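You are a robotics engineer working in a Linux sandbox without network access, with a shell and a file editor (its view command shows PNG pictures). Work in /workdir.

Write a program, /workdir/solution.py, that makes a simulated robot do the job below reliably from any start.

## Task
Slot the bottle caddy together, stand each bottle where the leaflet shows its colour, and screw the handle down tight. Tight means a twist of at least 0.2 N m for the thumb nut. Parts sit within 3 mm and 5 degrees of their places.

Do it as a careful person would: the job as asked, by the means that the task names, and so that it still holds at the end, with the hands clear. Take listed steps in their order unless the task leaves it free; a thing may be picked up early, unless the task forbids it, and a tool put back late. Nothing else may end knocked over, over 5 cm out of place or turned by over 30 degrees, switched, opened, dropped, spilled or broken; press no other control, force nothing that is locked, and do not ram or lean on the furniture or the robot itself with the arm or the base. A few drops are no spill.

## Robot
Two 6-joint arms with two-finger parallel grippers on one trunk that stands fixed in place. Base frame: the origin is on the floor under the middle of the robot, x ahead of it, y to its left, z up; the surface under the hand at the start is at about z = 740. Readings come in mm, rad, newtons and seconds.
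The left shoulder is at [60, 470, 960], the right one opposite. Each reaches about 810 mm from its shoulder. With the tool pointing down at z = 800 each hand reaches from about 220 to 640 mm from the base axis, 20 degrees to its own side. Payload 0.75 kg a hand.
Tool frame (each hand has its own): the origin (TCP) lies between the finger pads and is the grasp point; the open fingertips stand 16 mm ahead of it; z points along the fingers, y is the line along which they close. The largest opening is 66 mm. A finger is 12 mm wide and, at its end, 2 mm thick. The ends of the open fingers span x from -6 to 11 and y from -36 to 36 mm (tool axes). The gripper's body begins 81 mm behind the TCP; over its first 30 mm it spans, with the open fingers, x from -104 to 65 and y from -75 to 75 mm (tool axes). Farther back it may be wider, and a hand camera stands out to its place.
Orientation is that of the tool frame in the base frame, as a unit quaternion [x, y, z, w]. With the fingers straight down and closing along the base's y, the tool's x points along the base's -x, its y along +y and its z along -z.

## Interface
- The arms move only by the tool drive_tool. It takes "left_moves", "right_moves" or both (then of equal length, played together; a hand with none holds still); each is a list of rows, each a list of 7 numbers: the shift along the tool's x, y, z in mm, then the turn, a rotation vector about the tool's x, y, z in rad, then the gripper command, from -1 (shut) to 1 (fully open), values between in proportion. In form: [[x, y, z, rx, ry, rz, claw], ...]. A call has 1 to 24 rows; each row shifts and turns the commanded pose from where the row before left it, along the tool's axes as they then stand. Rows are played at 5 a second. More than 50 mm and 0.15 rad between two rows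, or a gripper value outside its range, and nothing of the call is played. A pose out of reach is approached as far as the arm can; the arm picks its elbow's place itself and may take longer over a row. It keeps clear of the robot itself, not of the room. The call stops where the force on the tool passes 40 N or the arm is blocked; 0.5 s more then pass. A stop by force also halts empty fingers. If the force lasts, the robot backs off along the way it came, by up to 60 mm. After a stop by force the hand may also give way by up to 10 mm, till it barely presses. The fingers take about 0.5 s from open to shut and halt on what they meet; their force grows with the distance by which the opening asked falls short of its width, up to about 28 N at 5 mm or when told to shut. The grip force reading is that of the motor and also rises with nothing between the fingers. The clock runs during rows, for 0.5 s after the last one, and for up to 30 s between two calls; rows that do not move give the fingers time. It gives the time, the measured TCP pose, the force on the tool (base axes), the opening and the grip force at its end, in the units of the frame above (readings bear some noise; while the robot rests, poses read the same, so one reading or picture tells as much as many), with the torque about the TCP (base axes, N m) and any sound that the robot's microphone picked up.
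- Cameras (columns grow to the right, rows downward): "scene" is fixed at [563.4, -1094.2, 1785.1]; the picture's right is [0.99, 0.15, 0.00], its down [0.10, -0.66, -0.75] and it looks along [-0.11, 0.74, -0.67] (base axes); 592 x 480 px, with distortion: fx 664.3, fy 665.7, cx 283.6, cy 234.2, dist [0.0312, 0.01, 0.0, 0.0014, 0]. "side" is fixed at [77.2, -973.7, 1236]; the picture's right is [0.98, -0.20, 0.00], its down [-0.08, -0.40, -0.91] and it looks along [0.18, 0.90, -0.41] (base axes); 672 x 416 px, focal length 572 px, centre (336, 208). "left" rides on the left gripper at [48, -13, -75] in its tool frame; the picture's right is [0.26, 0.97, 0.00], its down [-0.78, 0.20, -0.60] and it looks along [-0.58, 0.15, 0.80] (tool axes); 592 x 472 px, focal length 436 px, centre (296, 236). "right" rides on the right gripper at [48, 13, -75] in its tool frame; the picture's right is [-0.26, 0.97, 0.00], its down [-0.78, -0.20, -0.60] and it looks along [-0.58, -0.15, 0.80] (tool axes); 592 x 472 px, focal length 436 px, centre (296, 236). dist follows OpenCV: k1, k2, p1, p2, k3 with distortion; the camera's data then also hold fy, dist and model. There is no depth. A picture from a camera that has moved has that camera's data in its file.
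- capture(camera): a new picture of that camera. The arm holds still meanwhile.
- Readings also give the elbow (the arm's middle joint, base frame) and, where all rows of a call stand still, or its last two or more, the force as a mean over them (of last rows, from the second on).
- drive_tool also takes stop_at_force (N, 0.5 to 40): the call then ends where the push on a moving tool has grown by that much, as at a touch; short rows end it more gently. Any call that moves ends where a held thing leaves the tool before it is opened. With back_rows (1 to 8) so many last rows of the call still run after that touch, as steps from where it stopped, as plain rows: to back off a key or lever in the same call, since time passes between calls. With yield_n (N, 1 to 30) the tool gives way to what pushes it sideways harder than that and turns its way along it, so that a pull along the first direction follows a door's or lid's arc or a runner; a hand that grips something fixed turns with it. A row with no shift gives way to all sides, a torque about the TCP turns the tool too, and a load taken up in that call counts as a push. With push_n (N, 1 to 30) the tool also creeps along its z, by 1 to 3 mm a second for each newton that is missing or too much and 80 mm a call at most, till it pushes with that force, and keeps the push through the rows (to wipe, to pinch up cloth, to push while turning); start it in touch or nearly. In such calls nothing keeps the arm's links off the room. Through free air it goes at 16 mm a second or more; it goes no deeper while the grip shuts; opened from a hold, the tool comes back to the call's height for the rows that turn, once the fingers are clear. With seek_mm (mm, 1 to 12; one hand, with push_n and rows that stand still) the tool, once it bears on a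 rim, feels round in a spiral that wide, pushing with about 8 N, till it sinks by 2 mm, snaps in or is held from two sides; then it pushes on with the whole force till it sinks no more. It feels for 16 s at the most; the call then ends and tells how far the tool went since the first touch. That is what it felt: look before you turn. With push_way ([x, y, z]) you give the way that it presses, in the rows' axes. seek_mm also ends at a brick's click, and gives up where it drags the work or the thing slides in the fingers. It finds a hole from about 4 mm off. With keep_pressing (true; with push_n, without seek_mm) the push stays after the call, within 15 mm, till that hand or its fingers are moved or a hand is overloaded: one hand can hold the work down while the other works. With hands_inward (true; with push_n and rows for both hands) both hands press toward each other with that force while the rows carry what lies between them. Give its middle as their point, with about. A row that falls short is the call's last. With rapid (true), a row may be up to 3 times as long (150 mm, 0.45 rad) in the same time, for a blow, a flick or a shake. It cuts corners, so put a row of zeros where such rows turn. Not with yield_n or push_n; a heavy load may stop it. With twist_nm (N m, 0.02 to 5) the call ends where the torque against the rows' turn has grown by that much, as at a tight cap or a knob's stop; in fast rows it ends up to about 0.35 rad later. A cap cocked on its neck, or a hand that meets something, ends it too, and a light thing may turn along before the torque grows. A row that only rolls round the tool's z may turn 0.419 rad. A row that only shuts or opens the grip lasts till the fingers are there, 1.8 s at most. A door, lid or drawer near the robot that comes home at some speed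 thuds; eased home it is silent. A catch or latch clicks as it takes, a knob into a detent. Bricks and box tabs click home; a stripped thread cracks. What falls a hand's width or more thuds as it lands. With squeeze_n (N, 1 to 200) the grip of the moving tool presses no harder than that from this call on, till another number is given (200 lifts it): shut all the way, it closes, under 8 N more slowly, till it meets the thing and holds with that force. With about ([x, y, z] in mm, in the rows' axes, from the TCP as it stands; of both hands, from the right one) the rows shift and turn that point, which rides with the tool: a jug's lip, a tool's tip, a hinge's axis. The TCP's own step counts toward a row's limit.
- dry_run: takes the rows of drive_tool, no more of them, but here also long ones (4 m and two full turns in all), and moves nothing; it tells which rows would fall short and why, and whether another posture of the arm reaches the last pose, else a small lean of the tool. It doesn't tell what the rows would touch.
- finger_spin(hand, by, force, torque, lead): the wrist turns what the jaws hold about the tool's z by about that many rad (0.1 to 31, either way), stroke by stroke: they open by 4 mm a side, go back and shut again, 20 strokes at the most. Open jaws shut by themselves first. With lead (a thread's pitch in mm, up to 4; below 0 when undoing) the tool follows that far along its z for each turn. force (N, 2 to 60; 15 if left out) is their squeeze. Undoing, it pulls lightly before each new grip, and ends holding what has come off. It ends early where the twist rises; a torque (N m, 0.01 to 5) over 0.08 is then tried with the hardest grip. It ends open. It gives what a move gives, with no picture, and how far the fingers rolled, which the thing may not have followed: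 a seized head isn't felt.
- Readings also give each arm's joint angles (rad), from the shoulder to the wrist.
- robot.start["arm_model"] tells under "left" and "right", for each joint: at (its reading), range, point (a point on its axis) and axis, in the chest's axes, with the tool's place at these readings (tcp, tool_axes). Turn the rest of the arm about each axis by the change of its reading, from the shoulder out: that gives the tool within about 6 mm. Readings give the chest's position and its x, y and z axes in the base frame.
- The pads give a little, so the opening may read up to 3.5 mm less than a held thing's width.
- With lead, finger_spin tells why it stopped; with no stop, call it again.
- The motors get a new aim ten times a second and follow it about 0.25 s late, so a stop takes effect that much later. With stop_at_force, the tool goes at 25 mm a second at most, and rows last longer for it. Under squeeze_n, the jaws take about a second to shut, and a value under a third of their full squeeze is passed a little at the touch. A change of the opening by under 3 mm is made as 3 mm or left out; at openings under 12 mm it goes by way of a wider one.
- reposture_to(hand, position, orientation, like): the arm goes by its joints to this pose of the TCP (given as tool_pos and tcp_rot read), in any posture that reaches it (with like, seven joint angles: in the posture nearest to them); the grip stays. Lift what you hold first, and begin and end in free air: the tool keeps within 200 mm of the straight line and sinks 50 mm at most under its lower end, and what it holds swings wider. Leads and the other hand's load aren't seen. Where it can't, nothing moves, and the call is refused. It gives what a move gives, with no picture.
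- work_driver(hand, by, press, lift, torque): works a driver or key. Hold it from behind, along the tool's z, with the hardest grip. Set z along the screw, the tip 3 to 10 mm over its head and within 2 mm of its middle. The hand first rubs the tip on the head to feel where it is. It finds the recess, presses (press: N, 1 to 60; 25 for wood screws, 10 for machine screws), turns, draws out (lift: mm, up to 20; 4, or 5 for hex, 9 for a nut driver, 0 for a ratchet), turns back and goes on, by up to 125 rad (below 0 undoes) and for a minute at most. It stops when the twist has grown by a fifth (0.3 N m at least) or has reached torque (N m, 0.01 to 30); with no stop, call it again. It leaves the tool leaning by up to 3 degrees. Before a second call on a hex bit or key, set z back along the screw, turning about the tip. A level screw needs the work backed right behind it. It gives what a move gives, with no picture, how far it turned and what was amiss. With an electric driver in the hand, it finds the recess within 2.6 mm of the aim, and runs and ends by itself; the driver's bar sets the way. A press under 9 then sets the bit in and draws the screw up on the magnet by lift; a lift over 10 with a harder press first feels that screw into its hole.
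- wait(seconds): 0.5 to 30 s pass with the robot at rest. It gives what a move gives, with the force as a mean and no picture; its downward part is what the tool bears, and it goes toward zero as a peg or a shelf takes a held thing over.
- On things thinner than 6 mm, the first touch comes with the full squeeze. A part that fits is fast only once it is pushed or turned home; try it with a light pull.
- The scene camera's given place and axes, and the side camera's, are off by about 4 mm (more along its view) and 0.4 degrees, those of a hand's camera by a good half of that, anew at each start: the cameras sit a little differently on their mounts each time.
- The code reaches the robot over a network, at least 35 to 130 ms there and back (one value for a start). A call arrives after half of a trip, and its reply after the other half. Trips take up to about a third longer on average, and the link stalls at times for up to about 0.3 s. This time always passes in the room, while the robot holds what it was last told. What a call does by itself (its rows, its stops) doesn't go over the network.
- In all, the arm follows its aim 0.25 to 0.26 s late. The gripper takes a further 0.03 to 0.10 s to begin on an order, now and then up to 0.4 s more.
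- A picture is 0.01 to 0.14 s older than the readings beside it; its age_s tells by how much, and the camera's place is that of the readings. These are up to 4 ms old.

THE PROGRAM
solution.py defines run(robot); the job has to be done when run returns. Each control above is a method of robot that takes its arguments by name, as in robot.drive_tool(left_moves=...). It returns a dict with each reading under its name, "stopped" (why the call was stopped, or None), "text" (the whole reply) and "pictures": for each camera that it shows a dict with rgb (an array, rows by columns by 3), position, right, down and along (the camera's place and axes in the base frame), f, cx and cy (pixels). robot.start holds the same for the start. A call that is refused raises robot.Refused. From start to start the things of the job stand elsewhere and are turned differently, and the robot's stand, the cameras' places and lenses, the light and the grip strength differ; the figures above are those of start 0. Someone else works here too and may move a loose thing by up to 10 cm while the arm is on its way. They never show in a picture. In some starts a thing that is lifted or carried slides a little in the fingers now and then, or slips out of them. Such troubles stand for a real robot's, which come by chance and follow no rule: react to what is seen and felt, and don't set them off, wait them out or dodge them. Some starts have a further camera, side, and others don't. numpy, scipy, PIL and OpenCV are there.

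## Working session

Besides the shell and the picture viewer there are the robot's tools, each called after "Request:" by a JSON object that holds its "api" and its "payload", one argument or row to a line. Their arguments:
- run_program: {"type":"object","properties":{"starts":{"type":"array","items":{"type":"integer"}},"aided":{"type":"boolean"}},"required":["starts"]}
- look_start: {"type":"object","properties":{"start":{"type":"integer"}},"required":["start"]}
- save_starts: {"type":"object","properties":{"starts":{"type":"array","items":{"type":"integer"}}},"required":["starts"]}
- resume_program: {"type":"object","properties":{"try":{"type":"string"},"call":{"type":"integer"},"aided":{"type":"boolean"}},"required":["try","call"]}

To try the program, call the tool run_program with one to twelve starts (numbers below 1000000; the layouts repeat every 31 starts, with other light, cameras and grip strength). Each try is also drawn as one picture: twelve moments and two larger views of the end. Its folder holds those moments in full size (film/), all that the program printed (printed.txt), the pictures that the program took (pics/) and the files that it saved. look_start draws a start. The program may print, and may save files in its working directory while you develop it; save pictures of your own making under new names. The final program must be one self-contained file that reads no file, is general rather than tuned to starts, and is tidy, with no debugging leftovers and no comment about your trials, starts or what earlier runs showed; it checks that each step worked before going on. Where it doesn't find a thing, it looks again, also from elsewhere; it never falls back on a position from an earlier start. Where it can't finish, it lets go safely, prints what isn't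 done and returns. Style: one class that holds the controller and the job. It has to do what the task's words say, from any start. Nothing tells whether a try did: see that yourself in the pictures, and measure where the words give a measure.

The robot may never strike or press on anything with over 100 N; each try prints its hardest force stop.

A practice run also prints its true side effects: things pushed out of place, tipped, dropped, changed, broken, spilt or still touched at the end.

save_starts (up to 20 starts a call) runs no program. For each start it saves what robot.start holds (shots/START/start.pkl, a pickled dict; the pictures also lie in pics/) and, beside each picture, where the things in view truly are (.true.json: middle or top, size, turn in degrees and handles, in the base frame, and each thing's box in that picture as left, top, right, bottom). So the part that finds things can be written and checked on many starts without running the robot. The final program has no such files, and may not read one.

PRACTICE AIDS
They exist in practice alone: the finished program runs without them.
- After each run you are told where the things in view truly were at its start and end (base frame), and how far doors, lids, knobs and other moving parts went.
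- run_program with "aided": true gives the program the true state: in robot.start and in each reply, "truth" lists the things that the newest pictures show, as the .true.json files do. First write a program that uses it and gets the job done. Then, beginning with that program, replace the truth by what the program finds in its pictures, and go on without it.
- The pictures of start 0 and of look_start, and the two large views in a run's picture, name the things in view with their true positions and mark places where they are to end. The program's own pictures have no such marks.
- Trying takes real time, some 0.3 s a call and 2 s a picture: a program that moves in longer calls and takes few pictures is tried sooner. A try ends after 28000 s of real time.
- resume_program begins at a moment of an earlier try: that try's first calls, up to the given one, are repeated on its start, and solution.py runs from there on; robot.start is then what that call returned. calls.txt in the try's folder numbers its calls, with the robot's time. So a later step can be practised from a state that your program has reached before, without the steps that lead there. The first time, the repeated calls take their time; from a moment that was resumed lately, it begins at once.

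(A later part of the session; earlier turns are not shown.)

```bash
cd /workdir; ls; wc -l src/*; cat dev/mk.py; ls runs | tail -12
```

```text
dev
pics
runs
shots
solution.py
src
start0
view
   171 src/a_geometry.py
   247 src/b_shapes.py
   281 src/c_vision.py
   371 src/d_filter.py
   237 src/e_looking.py
   219 src/f_motion.py
   246 src/g_choosing.py
   440 src/h_job.py
  2212 total
"""mk.py [extra.py ...]: builds solution.py from src plus dev extras"""
import os,sys
src=''.join(open('/workdir/src/'+f).read() for f in sorted(os.listdir('/workdir/src')) if f.endswith('.py'))
for f in sys.argv[1:]: src+='\n\n'+open('/workdir/dev/'+f).read()
compile(src,'solution','exec');open('/workdir/solution.py','w').write(src);print(len(src.splitlines()),'lines')
039_start212
039_start213
039_start214
039_start215
040_start216
040_start217
040_start218
040_start219
040_start220
040_start221
040_start222
040_start225
```

```bash
cd /workdir; cat src/h_job.py
```

```text
    # ------------------------------------------------------------ handling things

    def reparent(self, thing, parent, spread):
        self.anchor(thing, parent, inv(self.where(parent)) @ self.where(thing), spread)

    def confirm(self, hand, thing):
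        """Looks whether a thing is where it was thought to be, and searches for it if it is not."""
        views = [self.look(hand)]
        if thing in views[0].seen:
            return True
        thing = self.stand if thing.parent is self.stand else thing
        if self.face(hand, [(thing, self.where(thing))], distances=(400, 480), leans=(-20, -5, 10)):
            views.append(self.snap(hand))
        if not self.find(thing, views):
            self.survey()
        return False

    def take_hold(self, hand, thing, grip):
        """Shuts the fingers on a thing, with a look at it first. False if it has moved or escaped them."""
        how = HANDLING[thing.kind]
        expected = self.where(thing) @ grip
        self.venture = (hand, expected)
        self.rest(OTHER[hand])
        self.set_claw(hand, how.opening)
        self.travel(hand, expected @ pose(z=-how.back))
        self.arms[hand].way_out = (self.tool(hand), how.opening)
        self.loosen(thing, 0.2 * self.play(thing))
        if not self.confirm(hand, thing):
            return False
        if norm(step_between(expected, self.where(thing) @ grip) * IN_MM) > 4:
            self.move(hand, self.where(thing) @ grip @ pose(z=13 - how.back))
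            self.look(hand)
        if self.move(hand, grounded(self.where(thing) @ grip), 10):
            self.set_claw(hand, 0)
            if self.holds(hand, thing):
                return True
        self.snags.append(self.venture)
        self.let_go(hand, thing.kind)
        return False

    def holds(self, hand, thing):
        return HANDLING[thing.kind].width - 4.5 < self.width(hand) < HANDLING[thing.kind].opening - 4

    def let_go(self, hand, kind):
        """Opens the fingers and lifts them clear."""
        self.arms[hand].held = None
        self.set_claw(hand, HANDLING[kind].opening)
        tool = self.tool(hand)
        self.move(hand, tool @ pose(z=-HANDLING[kind].back) if kind == "frame" else raised(tool, RETREAT), 10)

    def attach(self, hand, thing, grip):
        """Notes that a thing is now held; the pads have centred it, and have squared it unless it is a bottle."""
        free = thing.kind in BOTTLES
        off = step_between(grip, inv(self.where(thing)) @ self.tool(hand)) * [1, 0, 1, free, 1, free]
        self.anchor(thing, hand, inv(squared(thing.kind, grip) @ step_pose(off)), resting(thing.kind, 0, 0.6 * grip[0, 1]))
        self.loosen(thing, 0.3 * self.play(thing))
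        self.arms[hand].held = thing

    def pick(self, plan):
        """Grips a thing and lifts it, and notes where it can be put back. False if it was not got hold of."""
        hand, arm, thing = plan.hand, self.arms[plan.hand], plan.thing
        if not self.take_hold(hand, thing, plan.grip):
            return False
        tool = self.tool(hand, arm.goal)
        path, local = self.way_off(hand, thing)[1] @ tool, thing.local @ plan.grip @ inv(squared(thing.kind, plan.grip))
        if thing.parent is not self.frame or thing.kind == "nut":
            thing.home = spot_for(thing.kind, thing.parent, pose(*(path[-1] - tool)[:2, 3]) @ local)
        self.attach(hand, thing, plan.grip)
        arm.way_out = (path[-1], HANDLING[thing.kind].opening)
        if not self.move(hand, path, 10) and not self.move(hand, path[-1], 10):
            raise RuntimeError(f"the {hand} arm can't lift the {thing.kind}")
        self.watch(hand, [hand])
        return True

    def check_load(self, hand):
        arm = self.arms[hand]
        if arm.held and not self.holds(hand, arm.held):
            thing, arm.held = arm.held, None
            self.reparent(thing, None, 0)
            thing.lost, self.venture = True, None
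            arm.way_out = (raised(self.tool(hand), RETREAT), HANDLING[thing.kind].opening)
            raise RuntimeError(f"the {thing.kind} slipped out of the {hand} hand")

    def misfit(self, thing, at):
        """How far a thing's lower ends lie beside and above those of a pose, at the most."""
        ends = np.outer((-1, 1), (0 if thing.shape.round else thing.shape.high[0], 0, 0))
        misses = [carry(inv(at @ turn) @ self.where(thing), ends) - ends for turn in (np.eye(4), pose(yaw=np.pi))]
        miss = min(misses, key=norm)
        return norm(miss[:, :2], axis=1).max(), miss[:, 2].max()

    def jostle_frame(self, shift):
        self.loosen(self.frame, np.diag(np.square([shift, shift, 0, 0, 0, shift / 100])))

    def watch(self, hand, hands, slip=0.1):
        """Looks at a held thing, which may have shifted in the fingers, with some hands."""
        self.check_load(hand)
        self.loosen(self.arms[hand].held, slip * self.play(self.arms[hand].held))
        self.jostle_frame(0.3)
        for each in hands:
            self.look(each)

    def approach(self, hand, seat):
        """Carries a held thing to above a seat, and gives the turn in which it is to go in."""
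        thing = self.arms[hand].held
        self.rest(OTHER[hand])
        for _, turn in self.ways(hand, thing, inv(thing.local), seat, 60, self.tool(hand), 8)[:5]:
            self.venture = (hand, self.where(seat) @ turn @ inv(thing.local))
            if self.try_travel(hand, raised(self.venture[1], seat.entry)):
                self.arms[hand].way_out = (self.tool(hand), HANDLING[thing.kind].opening)
                return turn
        raise RuntimeError(f"the {hand} arm can't bring the {thing.kind} to its place")

    def lower(self, hand, seat, turn, stops, hands):
        """Takes a held thing down from stop to stop, and back up by one where it catches.

        Each stop is come to from above, also to aim anew, as the joints' friction is then always the same.
        """
        thing, index, aims, at = self.arms[hand].held, 0, 0, turn
        for _ in range(30):
            if seat.parent and seat.parent.misses > 1:
                raise RuntimeError(f"the {seat.parent.kind} is not where it was")
            height, allowed = stops[index]
            path = [grounded(raised(self.where(seat) @ at, height or -3) @ inv(thing.local))]
            if self.room(hand, inverse(self.arms[hand].root, path[0]), self.obstacles(), 0, self.width(hand)) < -3:
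                raise RuntimeError(f"the {thing.kind} has shifted too far in the fingers")
            if height and (self.tool(hand) - path[0])[2, 3] < 5:
                path.insert(0, raised(path[0], 10))
            if not self.move(hand, path, 7, np.zeros(3)):
                raise RuntimeError(f"the {hand} arm was stopped")
            self.watch(hand, hands)
            beside, above = self.misfit(thing, raised(self.where(seat) @ at, height))
            if index and above > (5.5 if height else allowed):
                index, aims = index - 1, 0
                at = pose(*self.rng.normal(0, 0.3 * stops[index][1], 2)) @ turn
                self.loosen(thing, 4 * self.play(thing))
            elif height == 0:
                return
            else:
                self.trim(hand)
                index, aims = (index, aims + 1) if beside > allowed and aims < 4 else (index + 1, 0)
        raise RuntimeError(f"the {thing.kind} does not go into its place")

    def leave(self, hand, seat, turn, hands):
        """Lets go of a thing that rests in a seat, and tells whether it is seen there."""
        thing, at = self.arms[hand].held, self.where(seat) @ turn
        at[:2, 3] = self.where(thing)[:2, 3]
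        self.anchor(thing, None, at, 0)
        self.reparent(thing, seat.parent, 0)
        self.loosen(thing, 0.5 * self.play(thing))
        self.let_go(hand, thing.kind)
        return any([thing in self.look(each).seen for each in hands])

    def deliver(self, hand, seat):
        """Carries a held thing to a seat and leaves it there; where it has to fit, the other hand watches."""
        thing, hands = self.arms[hand].held, [hand]
        turn = self.approach(hand, seat)
        if seat.parent:
            at, root = self.where(seat) @ turn, self.arms[hand].root
            beside = arm_parts(hand, root, inverse(root, at @ inv(thing.local)), self.width(hand))
            sights = [(thing, raised(at, seat.stops[0][0])), (thing, at), (seat.parent, self.where(seat.parent))]
            if self.face(OTHER[hand], sights, beside=beside):
                hands.insert(0, OTHER[hand])
            self.watch(hand, hands, 0.1 if thing.shape.round else 4)
        self.lower(hand, seat, turn, seat.stops, hands)
        if thing.kind == "nut" and seat.parent:
            self.arms[hand].held = None
            self.anchor(thing, self.frame, seat.local, resting("nut", 0.3, 0))
            return self.screw(hand, thing)
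        return (self.centre if thing.kind in BOTTLES and seat.parent else self.leave)(hand, seat, turn, hands)

    def centre(self, hand, seat, turn, hands):
        """Leaves a bottle in its cell, and sets it anew till it stands in the middle. Tells whether it does.

        It is measured better when it stands free than when it is held, so each new aim allows for the difference.
        """
        thing, choice, misses = self.arms[hand].held, grips(seat.kind), []
        grip = min((choice.turns[:, None] @ choice.tools).reshape(-1, 4, 4), key=lambda tool: stride(tool, inv(thing.local)))
        for allowed in (1.3, 1.3, 1.5, 1.7, 2, 2.3):
            if misses:
                self.move(hand, self.where(thing) @ grip, 10)
                self.set_claw(hand, 0)
                self.attach(hand, thing, grip)
                aim = np.sum(misses[1:], 0) / (len(misses) - 0.8) + np.zeros(2)
                self.lower(hand, seat, pose(*aim.clip(-3, 3)) @ turn, seat.stops[-2:], hands)
            held = inv(self.where(seat)) @ self.where(thing)
            if not self.leave(hand, seat, turn, hands):
                break
            if self.misfit(thing, self.where(seat))[0] < allowed:
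                return True
            misses.append((held - inv(self.where(seat)) @ self.where(thing))[:2, 3])
        return False

    def regrip(self, hand, nut, aside=0):
        """Opens the fingers, turns them back, and shuts them on a nut on its stud, the wrist's axis aside from its own."""
        self.set_claw(hand, HANDLING["nut"].opening)
        self.move(hand, raised(self.tool(hand), 7), 10)
        self.roll(hand, -STROKE)
        self.jostle_frame(1)
        if nut not in self.look(hand).seen and nut.misses > 1:
            raise RuntimeError("the nut is not seen on its stud")
        at, grip = self.where(nut), grips("nut").tools[0]
        self.move(hand, at @ pose(yaw=heading(inv(at) @ self.tool(hand)) - heading(grip)) @ grip @ pose(aside), 10)
        self.set_claw(hand, 0)
        if self.width(hand) < HANDLING["nut"].width / 2:
            raise RuntimeError("the fingers miss the nut on its stud")

    def twist(self, hand):
        """Turns a gripped nut on in small steps while the pads stay on it, and gives the greatest twist that was read."""
        width, most = self.width(hand), 0
        for _ in range(13):
            self.roll(hand, self.arms[hand].goal[5] + 0.05, 0.03)
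            most = max(most, abs(self.reading[f"{hand}_moment"][2]))
            if most > FIRM or self.width(hand) < width - 1.5:
                break
        return most

    def run_down(self, hand, nut):
        """Turns a nut that is gripped on its stud stroke by stroke till it is down, and gives the twist on it."""
        for _ in range(14):
            start = self.joints(hand)[5]
            free = self.roll(hand, STROKE, twist_nm=0.1)
            sunk = (self.joints(hand)[5] - start) * PITCH / (2 * np.pi)
            nut.local = raised(nut.local, max(-sunk, HANDLE_TOP - nut.local[2, 3]))
            self.loosen(nut, np.diag([0, 0, 0.5, 0, 0, 0]))
            self.regrip(hand, nut)
            twist = 0 if free else self.twist(hand)
            if twist > SNUG:
                return twist
        raise RuntimeError("the nut does not run down")

    def screw(self, hand, nut):
        """Screws a gripped nut down, lets go of it, and tells whether it is down and tight.

        Where the pads slip too soon, they grip off its middle, so that their edges catch in the knurl.
        """
        self.rest(OTHER[hand])
        twist = self.run_down(hand, nut)
        for aside in (0, 0, 1.5, 2.5, 2, 3):
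            if twist <= FIRM:
                self.regrip(hand, nut, aside)
                twist = max(twist, self.twist(hand))
        self.let_go(hand, "nut")
        return nut in self.look(hand).seen and nut.local[2, 3] < HANDLE_TOP + 2 and twist > TIGHT

    def park(self, thing, seats, keep_out=()):
        """Moves a thing to a free place on the table, if it can; a bottle that bars the way to it goes first."""
        for _ in range(4):
            plan, spot = self.choose_spot(thing, seats, keep_out)
            if plan is None:
                at, root = self.where(thing) @ pose(z=HANDLING[thing.kind].pinch), self.arms[self.nearer(thing)].root
                far = outreach(root, at) - 5 if thing.kind in BOTTLES and not lies(at) else np.inf
                before = pose(*60 * unit((root - at)[:2, 3])) @ at
                bars = [other for other in self.loose(*BOTTLES) if outreach(before, self.where(other)) < 150
                        and outreach(root, self.where(other)) < far and not lies(other.local)]
                if not any(self.park(other, self.open_seats(other.kind), [*keep_out, (thing.shape, before, 130)])
                           for other in sorted(bars, key=lambda other: outreach(before, self.where(other)))):
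                    break
            elif self.pick(plan):
                self.deliver(plan.hand, spot)
                return True
        return False

    def stand_up(self, thing):
        """Tips a fallen bottle up by its cap, which pivots between the pads."""
        hand, tools, end = self.choose_rearing(thing)
        if hand and self.take_hold(hand, thing, tools[0]):
            at = self.where(thing)
            self.move(hand, at @ tools[1:], 10, np.zeros(3))
            self.anchor(thing, None, pose(*(at @ end)[:2, 3], TABLE), resting(thing.kind, 10, 0))
            self.let_go(hand, thing.kind)
            self.confirm(hand, thing)

    def open_seats(self, *kinds):
        return [seat for seat in self.seats if seat.kind in kinds and seat.thing is None]

    def in_the_way(self, frames, sites):
        """The zone that the frame needs on its way through some poses and at some sites, and the things in it."""
        zone = [(shape_of("berth"), at, gap) for poses, gap in ((frames, 25), (sites, ELBOW_ROOM + 10)) for at in poses]
        things = []
        for thing in self.loose(*BOTTLES) + self.loose("handle", "nut"):
            gaps, need = self.berth_gaps(thing, frames), ELBOW_ROOM * (thing.kind in BOTTLES)
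            if gaps.min() < min(gaps[0] - 3, 20) or self.berth_gaps(thing, sites).min() < need:
                things.append(thing)
        return zone, things

    def drag(self, hand, grip, path):
        """Pulls the frame along by one wall, then looks where it has got to."""
        if not self.take_hold(hand, self.frame, grip):
            return
        arm, tools = self.arms[hand], self.where(self.frame) @ inv(path[0]) @ path @ grip
        self.follow(hand, [inverse(arm.root, tool) for tool in tools], 4 * unit((tools[-1] - tools[0])[:3, 3]))
        arm.goal, arm.way = self.joints(hand), np.zeros(6)
        self.follow(hand, [self.true_joints(hand)], np.zeros(3))
        at = self.tool(hand) @ inv(grip)
        self.anchor(self.frame, None, pose(*at[:2, 3], TABLE, heading(at)), resting("frame", 8, 0.08))
        self.let_go(hand, "frame")
        self.look(hand)
        if self.face(hand, [(self.frame, self.where(self.frame))], distances=(340, 420)):
            self.confirm(hand, self.frame)

    def draw_out_stand(self):
        """Slides the stand a little away from the robot, by one of its boards, if another is too near to be taken."""
        at, boards = self.where(self.stand), [thing for thing in self.known(*BOARDS) if thing.parent is self.stand]
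        way = np.clip([245 - self.where(thing)[0, 3] for thing in boards], 0, 30).max(initial=0)
        if way < 15 or self.stand_moved or not self.has_room(self.stand, pose(way + 15) @ at):
            return
        plans = [self.choose([thing], spot_for(thing.kind, None, pose(way) @ self.where(thing))) for thing in boards]
        plan = min(filter(None, plans), key=lambda plan: plan.cost + abs(plan.thing.local[1, 3]) / 20, default=None)
        if plan and self.take_hold(plan.hand, plan.thing, plan.grip):
            before, self.stand_moved = self.tool(plan.hand), True
            self.move(plan.hand, pose(way) @ before, 5, np.zeros(3))
            self.stand.local = pose(*(self.tool(plan.hand) - before)[:2, 3]) @ self.stand.local
            self.loosen(self.stand, self.play(self.stand))
            self.let_go(plan.hand, plan.thing.kind)
            self.confirm(plan.hand, self.stand)

    def foresee(self, terrain, later, drags):
        """The poses through which the frame goes by some drags and in the later stages, and where it is worked on."""
        frames, sites = [self.where(self.frame)], []
        for stage in (*later, None):
            frames += [at for _, path in drags for at in path[2::2]]
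            sites.append(frames[-1])
            drags = next(iter(drag_plans(terrain, *stage, frames[-1])), []) if stage else []
        return np.array(frames), np.array(sites)

    def make_workplace(self):
        """Brings the frame to where the arms reach the seats that are next to be filled, and clears the table round it."""
        self.draw_out_stand()
        terrain = self.terrain()
        stage, *later = self.stage_charts(terrain)
        for count in range(14):
            for drags in (*drag_plans(terrain, *stage, self.where(self.frame), 2 + count / 2), []):
                hold = drags and self.choose_drag(*drags[0], self.in_the_way(*self.foresee(terrain, [], drags))[1])
                if hold:
                    break
            frames, sites = self.foresee(terrain, later, drags)
            (zone, things), self.site = self.in_the_way(frames, sites), sites[-1]
            for thing in things:
                self.park(thing, self.open_seats(thing.kind), zone)
            if not drags:
                return
            hold = self.choose_drag(*drags[0], [])
            if hold:
                self.drag(*hold, drags[0][1])

    def fill(self, seat):
        """One attempt to get a part into a seat, by way of the table where that is much easier."""
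        inside = [thing for thing in self.loose() if thing.parent is self.frame and self.at_seat(thing, seat)]
        things, around = inside or self.loose(seat.kind), [(shape_of("berth"), self.where(self.frame), 45)]
        if not things:
            raise RuntimeError(f"can't find the {seat.kind}")
        plan = self.choose(things, seat) if things[0].kind == seat.kind else None
        if plan is None or seat.kind not in BOARDS:
            thing = plan.thing if plan else min(things, key=lambda thing: outreach(self.where(thing), self.where(seat)))
            least = self.ease(seat.kind, self.where(seat), seat).min()
            if plan is None or (plan.cost > least + 11 and not thing.home):
                if self.park(thing, [seat] if thing.kind == seat.kind else self.open_seats(thing.kind), around):
                    return
        if plan is None:
            raise RuntimeError(f"no hand can take the {seat.kind} to its place")
        if inside and seat.kind == "nut":
            done = self.take_hold(plan.hand, plan.thing, plan.grip) and self.screw(plan.hand, plan.thing)
        else:
            done = self.pick(plan) and self.deliver(plan.hand, seat)
        if done and (np.array(self.misfit(plan.thing, self.where(seat))) < (2.5, 2)).all():
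            seat.thing = plan.thing

    def tidy(self):
        """Searches for bottles that are no longer seen, and stands up those that have fallen, where there is room."""
        if any(thing.misses > 2 and not thing.parent for thing in self.known(*BOTTLES)):
            self.survey()
        for thing in self.known(*BOTTLES) * 3:
            if not thing.lost and lies(thing.local):
                self.stand_up(thing)

    def assemble(self):
        """Fills the seats that are still open, in the leaflet's order."""
        self.tidy()
        for kinds in STAGES:
            if self.open_seats(*kinds) and not any(thing.parent for thing in self.known(*BOTTLES)):
                self.make_workplace()
            for kind in kinds:
                for _ in range(8):
                    if self.open_seats(kind):
                        self.tidy()
                        self.fill(max(self.open_seats(kind), key=lambda seat: self.where(seat)[0, 3]))
                if self.open_seats(kind):
                    raise RuntimeError(f"the {kind} is not in its place")

    def recover(self):
        """Notes where something has failed, takes the hands out, and puts back what one of them still holds."""
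        if self.venture:
            self.snags.append(self.venture)
        for hand, arm in self.arms.items():
            if self.load(hand) > 1 and outreach(arm.root, self.tool(hand)) > arm.reach - 25:
                arm.reach -= 20
            if arm.way_out:
                outside, opening = arm.way_out
                self.set_claw(hand, 0 if arm.held else opening)
                self.move(hand, pose_of(self.tool(hand)[:3, :3], outside[:3, 3]), 10)
            if arm.held:
                self.deliver(hand, arm.held.home)
        self.venture = None

    def withdraw(self, hand):
        """Lowers what a hand still holds till it bears on something, lets go, and takes the hand clear."""
        thing = self.arms[hand].held
        if thing:
            self.move(hand, raised(self.tool(hand), TABLE - self.where(thing)[2, 3]), 5, np.zeros(3), stop_at_force=15)
            self.let_go(hand, thing.kind)
        self.rest(hand)

    def attempt(self, step, *arguments):
        """Tells whether a step went through, and prints the trouble if it didn't."""
        try:
            step(*arguments)
        except (RuntimeError, self.robot.Refused) as trouble:
            print(f"Trouble: {trouble}")
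            return False
        return True

    def work(self):
        """Does the job. After a trouble it looks anew and goes on, till several troubles come with no progress."""
        setbacks, left = [], None
        while left != [] and setbacks.count(left) < 5:
            if self.attempt(self.recover) and self.attempt(self.survey, not setbacks):
                self.seats = self.seats or self.make_seats()
                self.attempt(self.assemble)
            left = [seat.kind for seat in self.open_seats(*HANDLING)] if self.seats else ["all parts"]
            setbacks.append(left)
        if left:
            self.attempt(self.recover)
        for hand in HANDS * 2:
            self.attempt(self.withdraw, hand)
        print(f"Not in place: {', '.join(left)}." if left else "The caddy is assembled, filled and screwed tight.")


def run(robot):
    Caddy(robot).work()
```

```bash
cd /workdir; cat src/a_geometry.py src/b_shapes.py
```

```text
"""Slots the bottle caddy together, fills it as the leaflet shows, and screws the handle down.

The hand cameras match shape models to their pictures. One Kalman filter holds the places of all
things together with the errors of both arms, so that each look improves both. Lengths are in mm.
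"""
from contextlib import suppress
from functools import cache
from itertools import permutations, product
from types import SimpleNamespace

import cv2
import numpy as np
from numpy.linalg import inv, norm
from scipy.interpolate import PchipInterpolator
from scipy.ndimage import map_coordinates
from scipy.sparse.csgraph import dijkstra
from scipy.spatial import ConvexHull
from scipy.spatial.transform import Rotation

TABLE = 740.0
HANDS = ("left", "right")
OTHER = {"left": "right", "right": "left"}
SIDE = {"left": 1, "right": -1}
JOINT_SIGNS = {"left": np.array([-1, 1, 1, -1, 1, -1]), "right": np.ones(6)}
UPPER_ARM, ELBOW_BEND, FOREARM, HAND = np.hypot(59.55, 300), np.arctan2(59.55, 300), 300.0, 199.7
JOINT_LOW = np.array([-2.2, -1.3, 0.42, -2.6, 0.2, -2.96])
JOINT_HIGH = np.array([2.2, 1.22, 2.75, 2.6, 2.14, 2.96])
STIFFNESS = np.array([43.0, 290, 200, 12, 130, 10])
OPENING = 66.0
DEG = np.pi / 180
UP = np.array([0.0, 0, 1])


# ---------------------------------------------------------------- poses and kinematics

def pose(x=0.0, y=0.0, z=0.0, yaw=0.0, pitch=0.0, roll=0.0):
    """The pose at a place, turned about z, then about its own y, then about its own x."""
    (cz, cy, cx), (sz, sy, sx) = np.cos([yaw, pitch, roll]), np.sin([yaw, pitch, roll])
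    return np.array([[cz * cy, cz * sy * sx - sz * cx, cz * sy * cx + sz * sx, x],
                     [sz * cy, sz * sy * sx + cz * cx, sz * sy * cx - cz * sx, y],
                     [-sy, cy * sx, cy * cx, z],
                     [0, 0, 0, 1]])


def pose_of(turn, place):
    out = np.eye(4)
    out[:3, :3], out[:3, 3] = turn, place
    return out


def step_pose(step):
    """The pose after a shift step[:3] and a turn by the rotation vector step[3:]."""
    return pose_of(Rotation.from_rotvec(step[3:]).as_matrix(), step[:3])


def step_between(first, second):
    change = inv(first) @ second
    return np.r_[change[:3, 3], Rotation.from_matrix(change[:3, :3]).as_rotvec()]


def stride(first, second):
    step = step_between(first, second)
    return max(norm(step[:3]), 300 * norm(step[3:]))


def blend(first, second, part):
    return first @ step_pose(step_between(first, second) * part)


def raised(at, height):
    return pose(z=height) @ at


def carry(at, points):
    return np.asarray(points) @ at[:3, :3].T + at[:3, 3]


def heading(at):
    return np.arctan2(at[1, 0], at[0, 0])


def tilt(at):
    return np.arccos(np.clip(at[2, 2], -1, 1))


def lies(at):
    return tilt(at) > 1


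def wrap(angle, period=2 * np.pi):
    return (angle + period / 2) % period - period / 2


def unit(vectors):
    return vectors / (norm(vectors, axis=-1, keepdims=True) + 1e-12)


def adjoint(at):
    """Takes a small step in a pose's own axes to a twist about the origin."""
    turn = at[:3, :3]
    return np.block([[turn, np.cross(at[:3, 3], turn.T).T], [np.zeros((3, 3)), turn]])


def pointing(yaw, lean=0.0, roll=0.0):
    """A tool that points down with its camera facing yaw, its fingers leaning that way by lean."""
    return pose(yaw=yaw, pitch=-lean, roll=roll) @ pose(pitch=np.pi)


def shoulder(hand):
    return pose(60, 470 * SIDE[hand], 960)


def links(root, q):
    """The frame at each joint, from the shoulder at root out, and last the tool."""
    base = root @ pose(yaw=q[0])
    upper = base @ pose(pitch=q[1] + ELBOW_BEND)
    fore = upper @ pose(z=UPPER_ARM, pitch=q[2] - ELBOW_BEND)
    rolled = fore @ pose(z=FOREARM, yaw=q[3])
    wrist = rolled @ pose(pitch=q[4])
    return base, upper, fore, rolled, wrist, wrist @ pose(z=HAND, yaw=q[5])


def forward(root, q):
    return links(root, q)[5]


def joint_twists(root, q):
    frames = links(root, q)
    axes = np.array([frame[:3, axis] for frame, axis in zip(frames, (2, 1, 1, 2, 1, 2))])
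    return np.hstack([np.cross([frame[:3, 3] for frame in frames], axes), axes]).T


def inverse(root, tool):
    """Joint angles for a tool pose; beyond reach they stretch the arm toward it."""
    tool = inv(root) @ tool
    wrist = tool[:3, 3] - HAND * tool[:3, 2]
    bend = np.arccos(np.clip((wrist @ wrist - UPPER_ARM ** 2 - FOREARM ** 2) / (2 * UPPER_ARM * FOREARM), -1, 1))
    swing = np.arctan2(wrist[1], wrist[0])
    rise = (np.arctan2(np.hypot(wrist[0], wrist[1]), wrist[2])
            - np.arctan2(FOREARM * np.sin(bend), UPPER_ARM + FOREARM * np.cos(bend)))
    rest = pose(yaw=swing, pitch=rise + bend)[:3, :3].T @ tool[:3, :3]
    return np.array([swing, rise - ELBOW_BEND, bend + ELBOW_BEND, np.arctan2(rest[1, 2], rest[0, 2]),
                     np.arccos(np.clip(rest[2, 2], -1, 1)), np.arctan2(rest[2, 1], -rest[2, 0])])


def slack(q):
    """How far the joint angles stay inside their working range."""
    return min((q - JOINT_LOW).min(), (JOINT_HIGH - q).min())


def lead(q, way, force=np.zeros(3), load=0.0):
    """How far the joints' commands have to lead for weight, a load's weight, friction and a force of the tool."""
    root = np.eye(4)
    place = forward(root, q)[:3, 3]
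    reach, burden = norm(place[:2]), 1 + 0.095 * load
    weight = np.array([0, 0.039 * reach, 9, 0, 0, 0]) * burden
    friction = np.array([1.5, 0.028 * reach * burden, 8, 2, 4, 2.5])
    return (way * friction - weight + joint_twists(root, q).T @ np.r_[force, np.cross(place, force)] / STIFFNESS) / 1000


def outreach(root, at):
    return norm(at[..., :2, 3] - root[:2, 3], axis=-1)


def eased(length):
    """The parts of the way at each row of a move that starts and ends gently, by at most 1 / length a row."""
    count = int(length) + min(3, 1 + int(2 * length))
    speeds = np.minimum(np.minimum(np.arange(1, count + 1), np.arange(count, 0, -1)), 2.5)
    return np.cumsum(speeds) / speeds.sum()


# ---------------------------------------------------------------- shapes

def prism(outline, axis, low, high):
    outline = np.array(outline, float)
    return np.vstack([np.insert(outline, axis, low, 1), np.insert(outline, axis, high, 1)])


def box(x0, x1, y0, y1, z0, z1):
    return prism([(x0, y0), (x1, y0), (x1, y1), (x0, y1)], 2, z0, z1)


def ring(x, y, radius, z, count):
    angle = np.arange(count) * 2 * np.pi / count
    return np.c_[x + radius * np.cos(angle), y + radius * np.sin(angle), np.full(count, z)]


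def facets(corners):
    planes = ConvexHull(corners).equations
    return planes[np.unique(planes.round(4) + 0.0, axis=0, return_index=True)[1]]


def depths(planes, points):
    """Signed distance, never too large, from each point to the nearest of some convex pieces."""
    return (planes[:, :, :3] @ points.T + planes[:, :, 3:]).max(1).min(0)


def solid(pieces=(), turned=(), rims=(), step=3.0, grain=11.0):
    """A shape of convex pieces, turned parts (x, y, profile of radius and height) and sharp rims.

    It holds planes for hiding and clearance, samples of its edges and outlines, and skin points.
    """
    rng = np.random.default_rng(0)
    frusta, outline = [], []
    for x, y, profile in turned:
        for (r0, z0), (r1, z1) in zip(profile, profile[1:]):
            if z1 > z0:
                frusta.append(np.vstack([ring(x, y, r0, z0, 12), ring(x, y, r1, z1, 12)]))
                count = round(np.hypot(r1 - r0, z1 - z0) / step)
                outline += [(x, y, r0 + (r1 - r0) * part, z0 + (z1 - z0) * part, (r0 - r1) / (z1 - z0))
                            for part in (np.arange(count) + 0.5) / max(count, 1)]
    hulls = [*pieces, *frusta]
    planes = [facets(corners) for corners in hulls]
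    points, ways = [np.zeros((0, 3))], [np.zeros((0, 3))]
    for corners, faces in zip(pieces, planes):
        on = np.abs(corners @ faces[:, :3].T + faces[:, 3]) < 1e-4
        for i, j in zip(*np.nonzero(np.triu(on.astype(int) @ on.T >= 2, 1))):
            count = int(norm(corners[j] - corners[i]) / step)
            points.append(corners[i] + np.outer(np.arange(count) + 0.5, corners[j] - corners[i]) / max(count, 1))
            ways.append(np.tile(unit(corners[j] - corners[i]), (count, 1)))
    most = max(map(len, planes))
    planes = np.array([np.resize(faces, (most, 4)) for faces in planes])
    points, ways = np.vstack(points), np.vstack(ways)
    side = unit(np.cross(ways, [0.3, 0.5, 0.81]))
    buried = [depths(planes, points + 0.3 * (side * np.cos(a) + np.cross(ways, side) * np.sin(a))) < 1e-6
              for a in np.arange(0, 360, 10) * DEG]
    sharp = np.mean(buried, 0) < 0.45
    points, ways = points[sharp], ways[sharp]
    for x, y, radius, z in rims:
        circle = ring(x, y, radius, z, max(12, int(2 * np.pi * radius / step)))
        points, ways = np.vstack([points, circle]), np.vstack([ways, unit(np.cross(UP, circle - [x, y, z]))])
    skin = []
    for corners in hulls:
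        triangles = corners[ConvexHull(corners).simplices]
        areas = norm(np.cross(triangles[:, 1] - triangles[:, 0], triangles[:, 2] - triangles[:, 0]), axis=1) / 2
        chosen = np.searchsorted(np.cumsum(areas), np.arange(grain ** 2 / 2, areas.sum(), grain ** 2))
        skin.append(np.einsum("nk,nki->ni", rng.dirichlet([1, 1, 1], len(chosen)), triangles[chosen]))
    corners = np.vstack(hulls)
    middle = (corners.min(0) + corners.max(0)) / 2
    skin = rng.permutation(np.vstack(skin))
    return SimpleNamespace(planes=planes, points=points, ways=ways, outline=np.reshape(outline, (-1, 5)), skin=skin,
                           hulls=hulls, corners=corners, low=corners.min(0), high=corners.max(0), middle=middle,
                           radius=norm(corners - middle, axis=1).max(), paints=[], halo=[], round=not pieces,
                           feelers=np.vstack([skin, corners, points[::max(1, int(grain / step))]]))


def painted(shape, *paints, halo=()):
    """Adds colour probes, each a paint with the heights between which it lies, and points that lack the first."""
    shape.halo = halo
    for name, low, high in paints:
        points = shape.middle + 0.9 * (shape.skin - shape.middle) if shape.radius < 40 else shape.skin
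        shape.paints.append((name, points[(points[:, 2] >= low) & (points[:, 2] <= high)][:60]))
    return shape


FEET, FLOOR, CLEAT_TOP, WALL_TOP, THREAD_TOP, STUD_TOP, STUD_X = 3.3, 11.3, 75.8, 165.0, 185.6, 188.0, 111.0
CELL, BOARD_HEIGHT, HANDLE_HEIGHT, NUT_HEIGHT = 68.0, 62.0, 14.5, 14.0
HANDLE_TOP = WALL_TOP + HANDLE_HEIGHT
STAND_PITCH, STAND_FLOOR = 38.0, 8.0
STAND_SLOTS = [pose(0, place * STAND_PITCH, STAND_FLOOR) for place in range(-2, 3)]
BOARDS = ("middle", "side", "cross")
BOTTLES = {"cider": "yellow", "bitter": "red", "ginger": "blue"}
ROUND = (*BOTTLES, "nut")
# The pose of a bottle that lies on its side, from the point under its middle.
FALLEN = pose(-72, 0, 27.5, pitch=np.pi / 2)
# The caps in the leaflet's view from above, row by row, in the frame of the sheet's lower edge.
DOTS = np.array([(0.5 * up, y, 1 + 0.866 * up) for up in (61, 32) for y in (-99, -128, -157)])


def frame_shape():
    pieces = [box(-117, 117, -82, 82, FEET, FLOOR)]
    gable = [(-82, FLOOR), (82, FLOOR), (82, CLEAT_TOP), (18, WALL_TOP), (-18, WALL_TOP), (-82, CLEAT_TOP)]
    for end in (-1, 1):
        pieces.append(prism(gable, 0, end * 105, end * 117))
        for side, (a, b) in product((-1, 1), ((3.4, CELL - 3.4), (CELL + 3.4, 82))):
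            cleat = np.vstack([box(99, 105, a, b, FLOOR, CLEAT_TOP - 4),
                               box(101.1, 105, a + 2.5, b - 2.5, CLEAT_TOP, CLEAT_TOP)[:4]])
            pieces.append(cleat * [end, side, 1])
    studs = [(end * STUD_X, 0, [(2.9, WALL_TOP), (2.9, STUD_TOP - 4), (2.2, STUD_TOP)]) for end in (-1, 1)]
    return painted(solid(pieces, studs, grain=14), ("wood", 0, WALL_TOP))


def board_shape(kind):
    """A board with its origin under its middle. Cross boards are slotted from below, others from above."""
    cross = kind == "cross"
    half, slots = (81.8, (-CELL, 0, CELL)) if cross else (104.4, (-CELL / 2, CELL / 2))
    cuts = [-half, *(slot + way * 3.65 for slot in slots for way in (-1, 1)), half]
    outlines = [[(a + 2.4, 62), (b - 2.4, 62), (b, 59.3), (b, 30.6), (a, 30.6), (a, 59.3)]
                for a, b in zip(cuts[::2], cuts[1::2])]
    outlines.append([(-half, 30.6), (half, 30.6), (half, 2.6), (half - 2.4, 0), (2.4 - half, 0), (-half, 2.6)])
    pieces = [prism([(x, BOARD_HEIGHT - z if cross else z) for x, z in outline], 1, -3, 3) for outline in outlines]
    return painted(solid(pieces), ({"cross": "brown", "side": "green", "middle": "wood"}[kind], 40, 60))


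def stand_shape():
    ribs = [box(-70, 70, k * STAND_PITCH + side * 3.75, k * STAND_PITCH + side * 9.75, STAND_FLOOR, 22)
            for k in range(-2, 3) for side in (-1, 1)]
    return painted(solid([box(-70, 70, -92, 92, 0, STAND_FLOOR), *ribs], grain=25), ("brown", 4, 23))


def bottle_shape(kind):
    core = [(25.5, 0), (27.8, 4), (28, 88), (24, 101), (14.5, 117), (12, 128), (12, 138.4), (14.9, 138.4),
            (13.4, 143.7), (12, 144.9)]
    rims = [(0, 0, 27.9, 3.4), (0, 0, 15, 138.4), (0, 0, 13.5, 143.8), (0, 0, 12.1, 145)]
    shape, heights = solid([], [(0, 0, core)], rims, 2.4, 9), np.r_[4:86:3, 86:126, 126:137:2]
    glass = PchipInterpolator([4, 84, 92, 98, 104, 110, 116, 122, 128, 137],
                              [27.9, 28.3, 27.2, 26.1, 23, 19.6, 16.2, 14, 13.2, 12.4])
    shape.outline = np.c_[np.zeros((len(heights), 2)), glass(heights), heights, -glass(heights, 1)]
    return painted(shape, (BOTTLES[kind], 139, 146), (kind, 80, 115), halo=ring(0, 0, 27, 141, 12))


@cache
def shape_of(kind):
    if kind in BOTTLES:
        return bottle_shape(kind)
    if kind in BOARDS:
        return board_shape(kind)
    if kind == "handle":
        holes = [(end * STUD_X, 0, 3.7, z) for end in (-1, 1) for z in (0, HANDLE_HEIGHT)]
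        halo = np.array(list(product(range(-110, 111, 44), (-30, 30), [7])))
        return painted(solid([box(-124, 124, -12, 12, 0, HANDLE_HEIGHT)], rims=holes), ("wood", 1, 16), halo=halo)
    if kind == "nut":
        rims = [(0, 0, 11.95, NUT_HEIGHT), (0, 0, 3.25, NUT_HEIGHT), (0, 0, 13, 12.8), (0, 0, 13, 5.2)]
        shape = solid([], [(0, 0, [(7, 0), (7, 5.2), (12.9, 5.2), (12.9, 12.8), (11.9, NUT_HEIGHT)])], rims, 1.5, 6)
        shape.outline = shape.outline[shape.outline[:, 4] == 0]
        return painted(shape, ("brass", 5, 15), halo=ring(0, 0, 26, 9, 12))
    if kind == "leaflet":
        return solid([prism([(0, 0), (150, 263), (153, 261), (3, 0)], 1, -210, 210)], step=6, grain=40)
    if kind == "room":
        housings = [box(-20, 154, side * 376, side * 564, 833, 995) for side in (-1, 1)]
        return solid([box(-200, 175, -800, 800, 500, 835), *housings], step=2000, grain=500)
    if kind == "table":
        return solid([box(0, 1000, -900, 900, 500, TABLE - 4)], step=2000, grain=500)
    if kind == "berth":
        return solid([box(-117, 117, -82, 82, 0, 1)], step=5, grain=9)
    return {"frame": frame_shape, "stand": stand_shape}[kind]()


def joined(parts):
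    """One shape of several that have flat faces, each given with its pose."""
    whole = solid([carry(at, hull) for shape, at in parts for hull in shape.hulls], step=4, grain=40)
    whole.paints = [(name, carry(at, points[:20])) for shape, at in parts for name, points in shape.paints]
    return whole


@cache
def finger_shape(side):
    """A finger with its pad in the plane y = 0, and the edges of it that its own camera sees."""
    def section(z, x0, x1, y0, y1):
        return box(x0, x1, side * y0, side * y1, z, z)[:4]
    waist, heel = section(-12, -12, 14, 0, 14), section(-50, -25, 22, 6, 30)
    shape = solid([np.vstack([section(16, -2, 8.5, 0, 2.5), waist]), np.vstack([waist, heel]),
                   np.vstack([heel, section(-81, -18, 18, 8, 30)])], step=8, grain=12)
    lines = [((8.554, 2.94, 14), (15.853, 18.403, -22), 24), ((-2.246, 0.109, 14), (-17.305, 4.27, -28), 24),
             ((4, -0.087, 15.857), (-3, -0.029, 15.62), 6)]
    shape.marks = np.vstack([np.linspace(a, b, count) for a, b, count in lines]) * [1, side, 1]
    shape.mark_ways = unit(np.vstack([[np.subtract(b, a)] * count for a, b, count in lines]) * [1, side, 1])
    return shape


@cache
def arm_shapes(hand):
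    """Upper arm, forearm, wrist and gripper body, in the frames that links() gives."""
    y = -13 * SIDE[hand]
    gripper = [box(-20, 18, -75, 75, -102, -76), box(-26, 22, -26, 26, -150, -102),
               box(-106, -26, -25, 25, -142, -94), box(18, 65, y - 12, y + 12, -94, -71)]
    return [solid(pieces, step=grain, grain=grain) for pieces, grain in (
        ([box(-70, 30, -35, 35, 0, 330)], 60), ([box(-25, 25, -35, 35, -25, 300)], 30),
        ([box(-28, 28, -32, 32, -25, 50)], 20), (gripper, 14))]


def arm_parts(hand, root, q, width):
    """The shapes of an arm with their poses, the two fingers and the gripper's body last."""
    frames, shapes = links(root, q), arm_shapes(hand)
    fingers = [(finger_shape(side), frames[5] @ pose(y=side * width / 2)) for side in (-1, 1)]
    return [*zip(shapes, (frames[1], frames[2], frames[4])), *fingers, (shapes[3], frames[5])]


def hides(shape, points, eye, margin=-0.08):
    """Which points the shape hides from the eye, all given in the shape's own frame."""
    ray = eye - points
    along = np.clip(((shape.middle - points) * ray).sum(1) / (ray * ray).sum(1), 0, 1)
    hidden = norm(points + along[:, None] * ray - shape.middle, axis=1) < shape.radius + 2
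    if hidden.any():
        near = shape.planes[:, :, :3] @ points[hidden].T + shape.planes[:, :, 3:] - margin
        far = (shape.planes[:, :, :3] @ eye + shape.planes[:, :, 3] - margin)[:, :, None]
        crossing = near / (near - far + 1e-12)
        enter = np.where(near > 0, np.where(far > 0, 2, crossing), 0).max(1)
        leave = np.where((far > 0) & (near <= 0), crossing, 1).min(1)
        hidden[hidden] = (enter < leave).any(0)
    return hidden


def distance(shape, at, points, enough):
    """The least distance from points to a shape at a pose, up to enough."""
    local = (points - at[:3, 3]) @ at[:3, :3]
    bounds = np.maximum(shape.low - local, local - shape.high).max(1)
    close = bounds < max(enough, 0)
    return min(enough, np.maximum(depths(shape.planes, local[close]), bounds[close]).min()) if close.any() else enough


def clearance(parts, obstacles, enough=50.0):
    """The least distance, up to enough, from parts (shape, pose) to obstacles (shape, pose, allowance)."""
    middles = np.array([carry(at, shape.middle) for shape, at in parts])
    radii = np.array([shape.radius for shape, _ in parts])
    feelers = [carry(at, shape.feelers) for shape, at in parts]
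    least = enough
    for shape, at, allowance in obstacles:
        local = (middles - at[:3, 3]) @ at[:3, :3]
        gaps = norm(np.maximum(np.maximum(shape.low - local, local - shape.high), 0), axis=1) - radii
        for index in np.nonzero(gaps - allowance < least)[0]:
            gap = distance(shape, at, feelers[index], least + allowance)
            if gap < 20:
                gap = distance(*parts[index], carry(at, shape.corners), gap)
            least = gap - allowance
    return least
```

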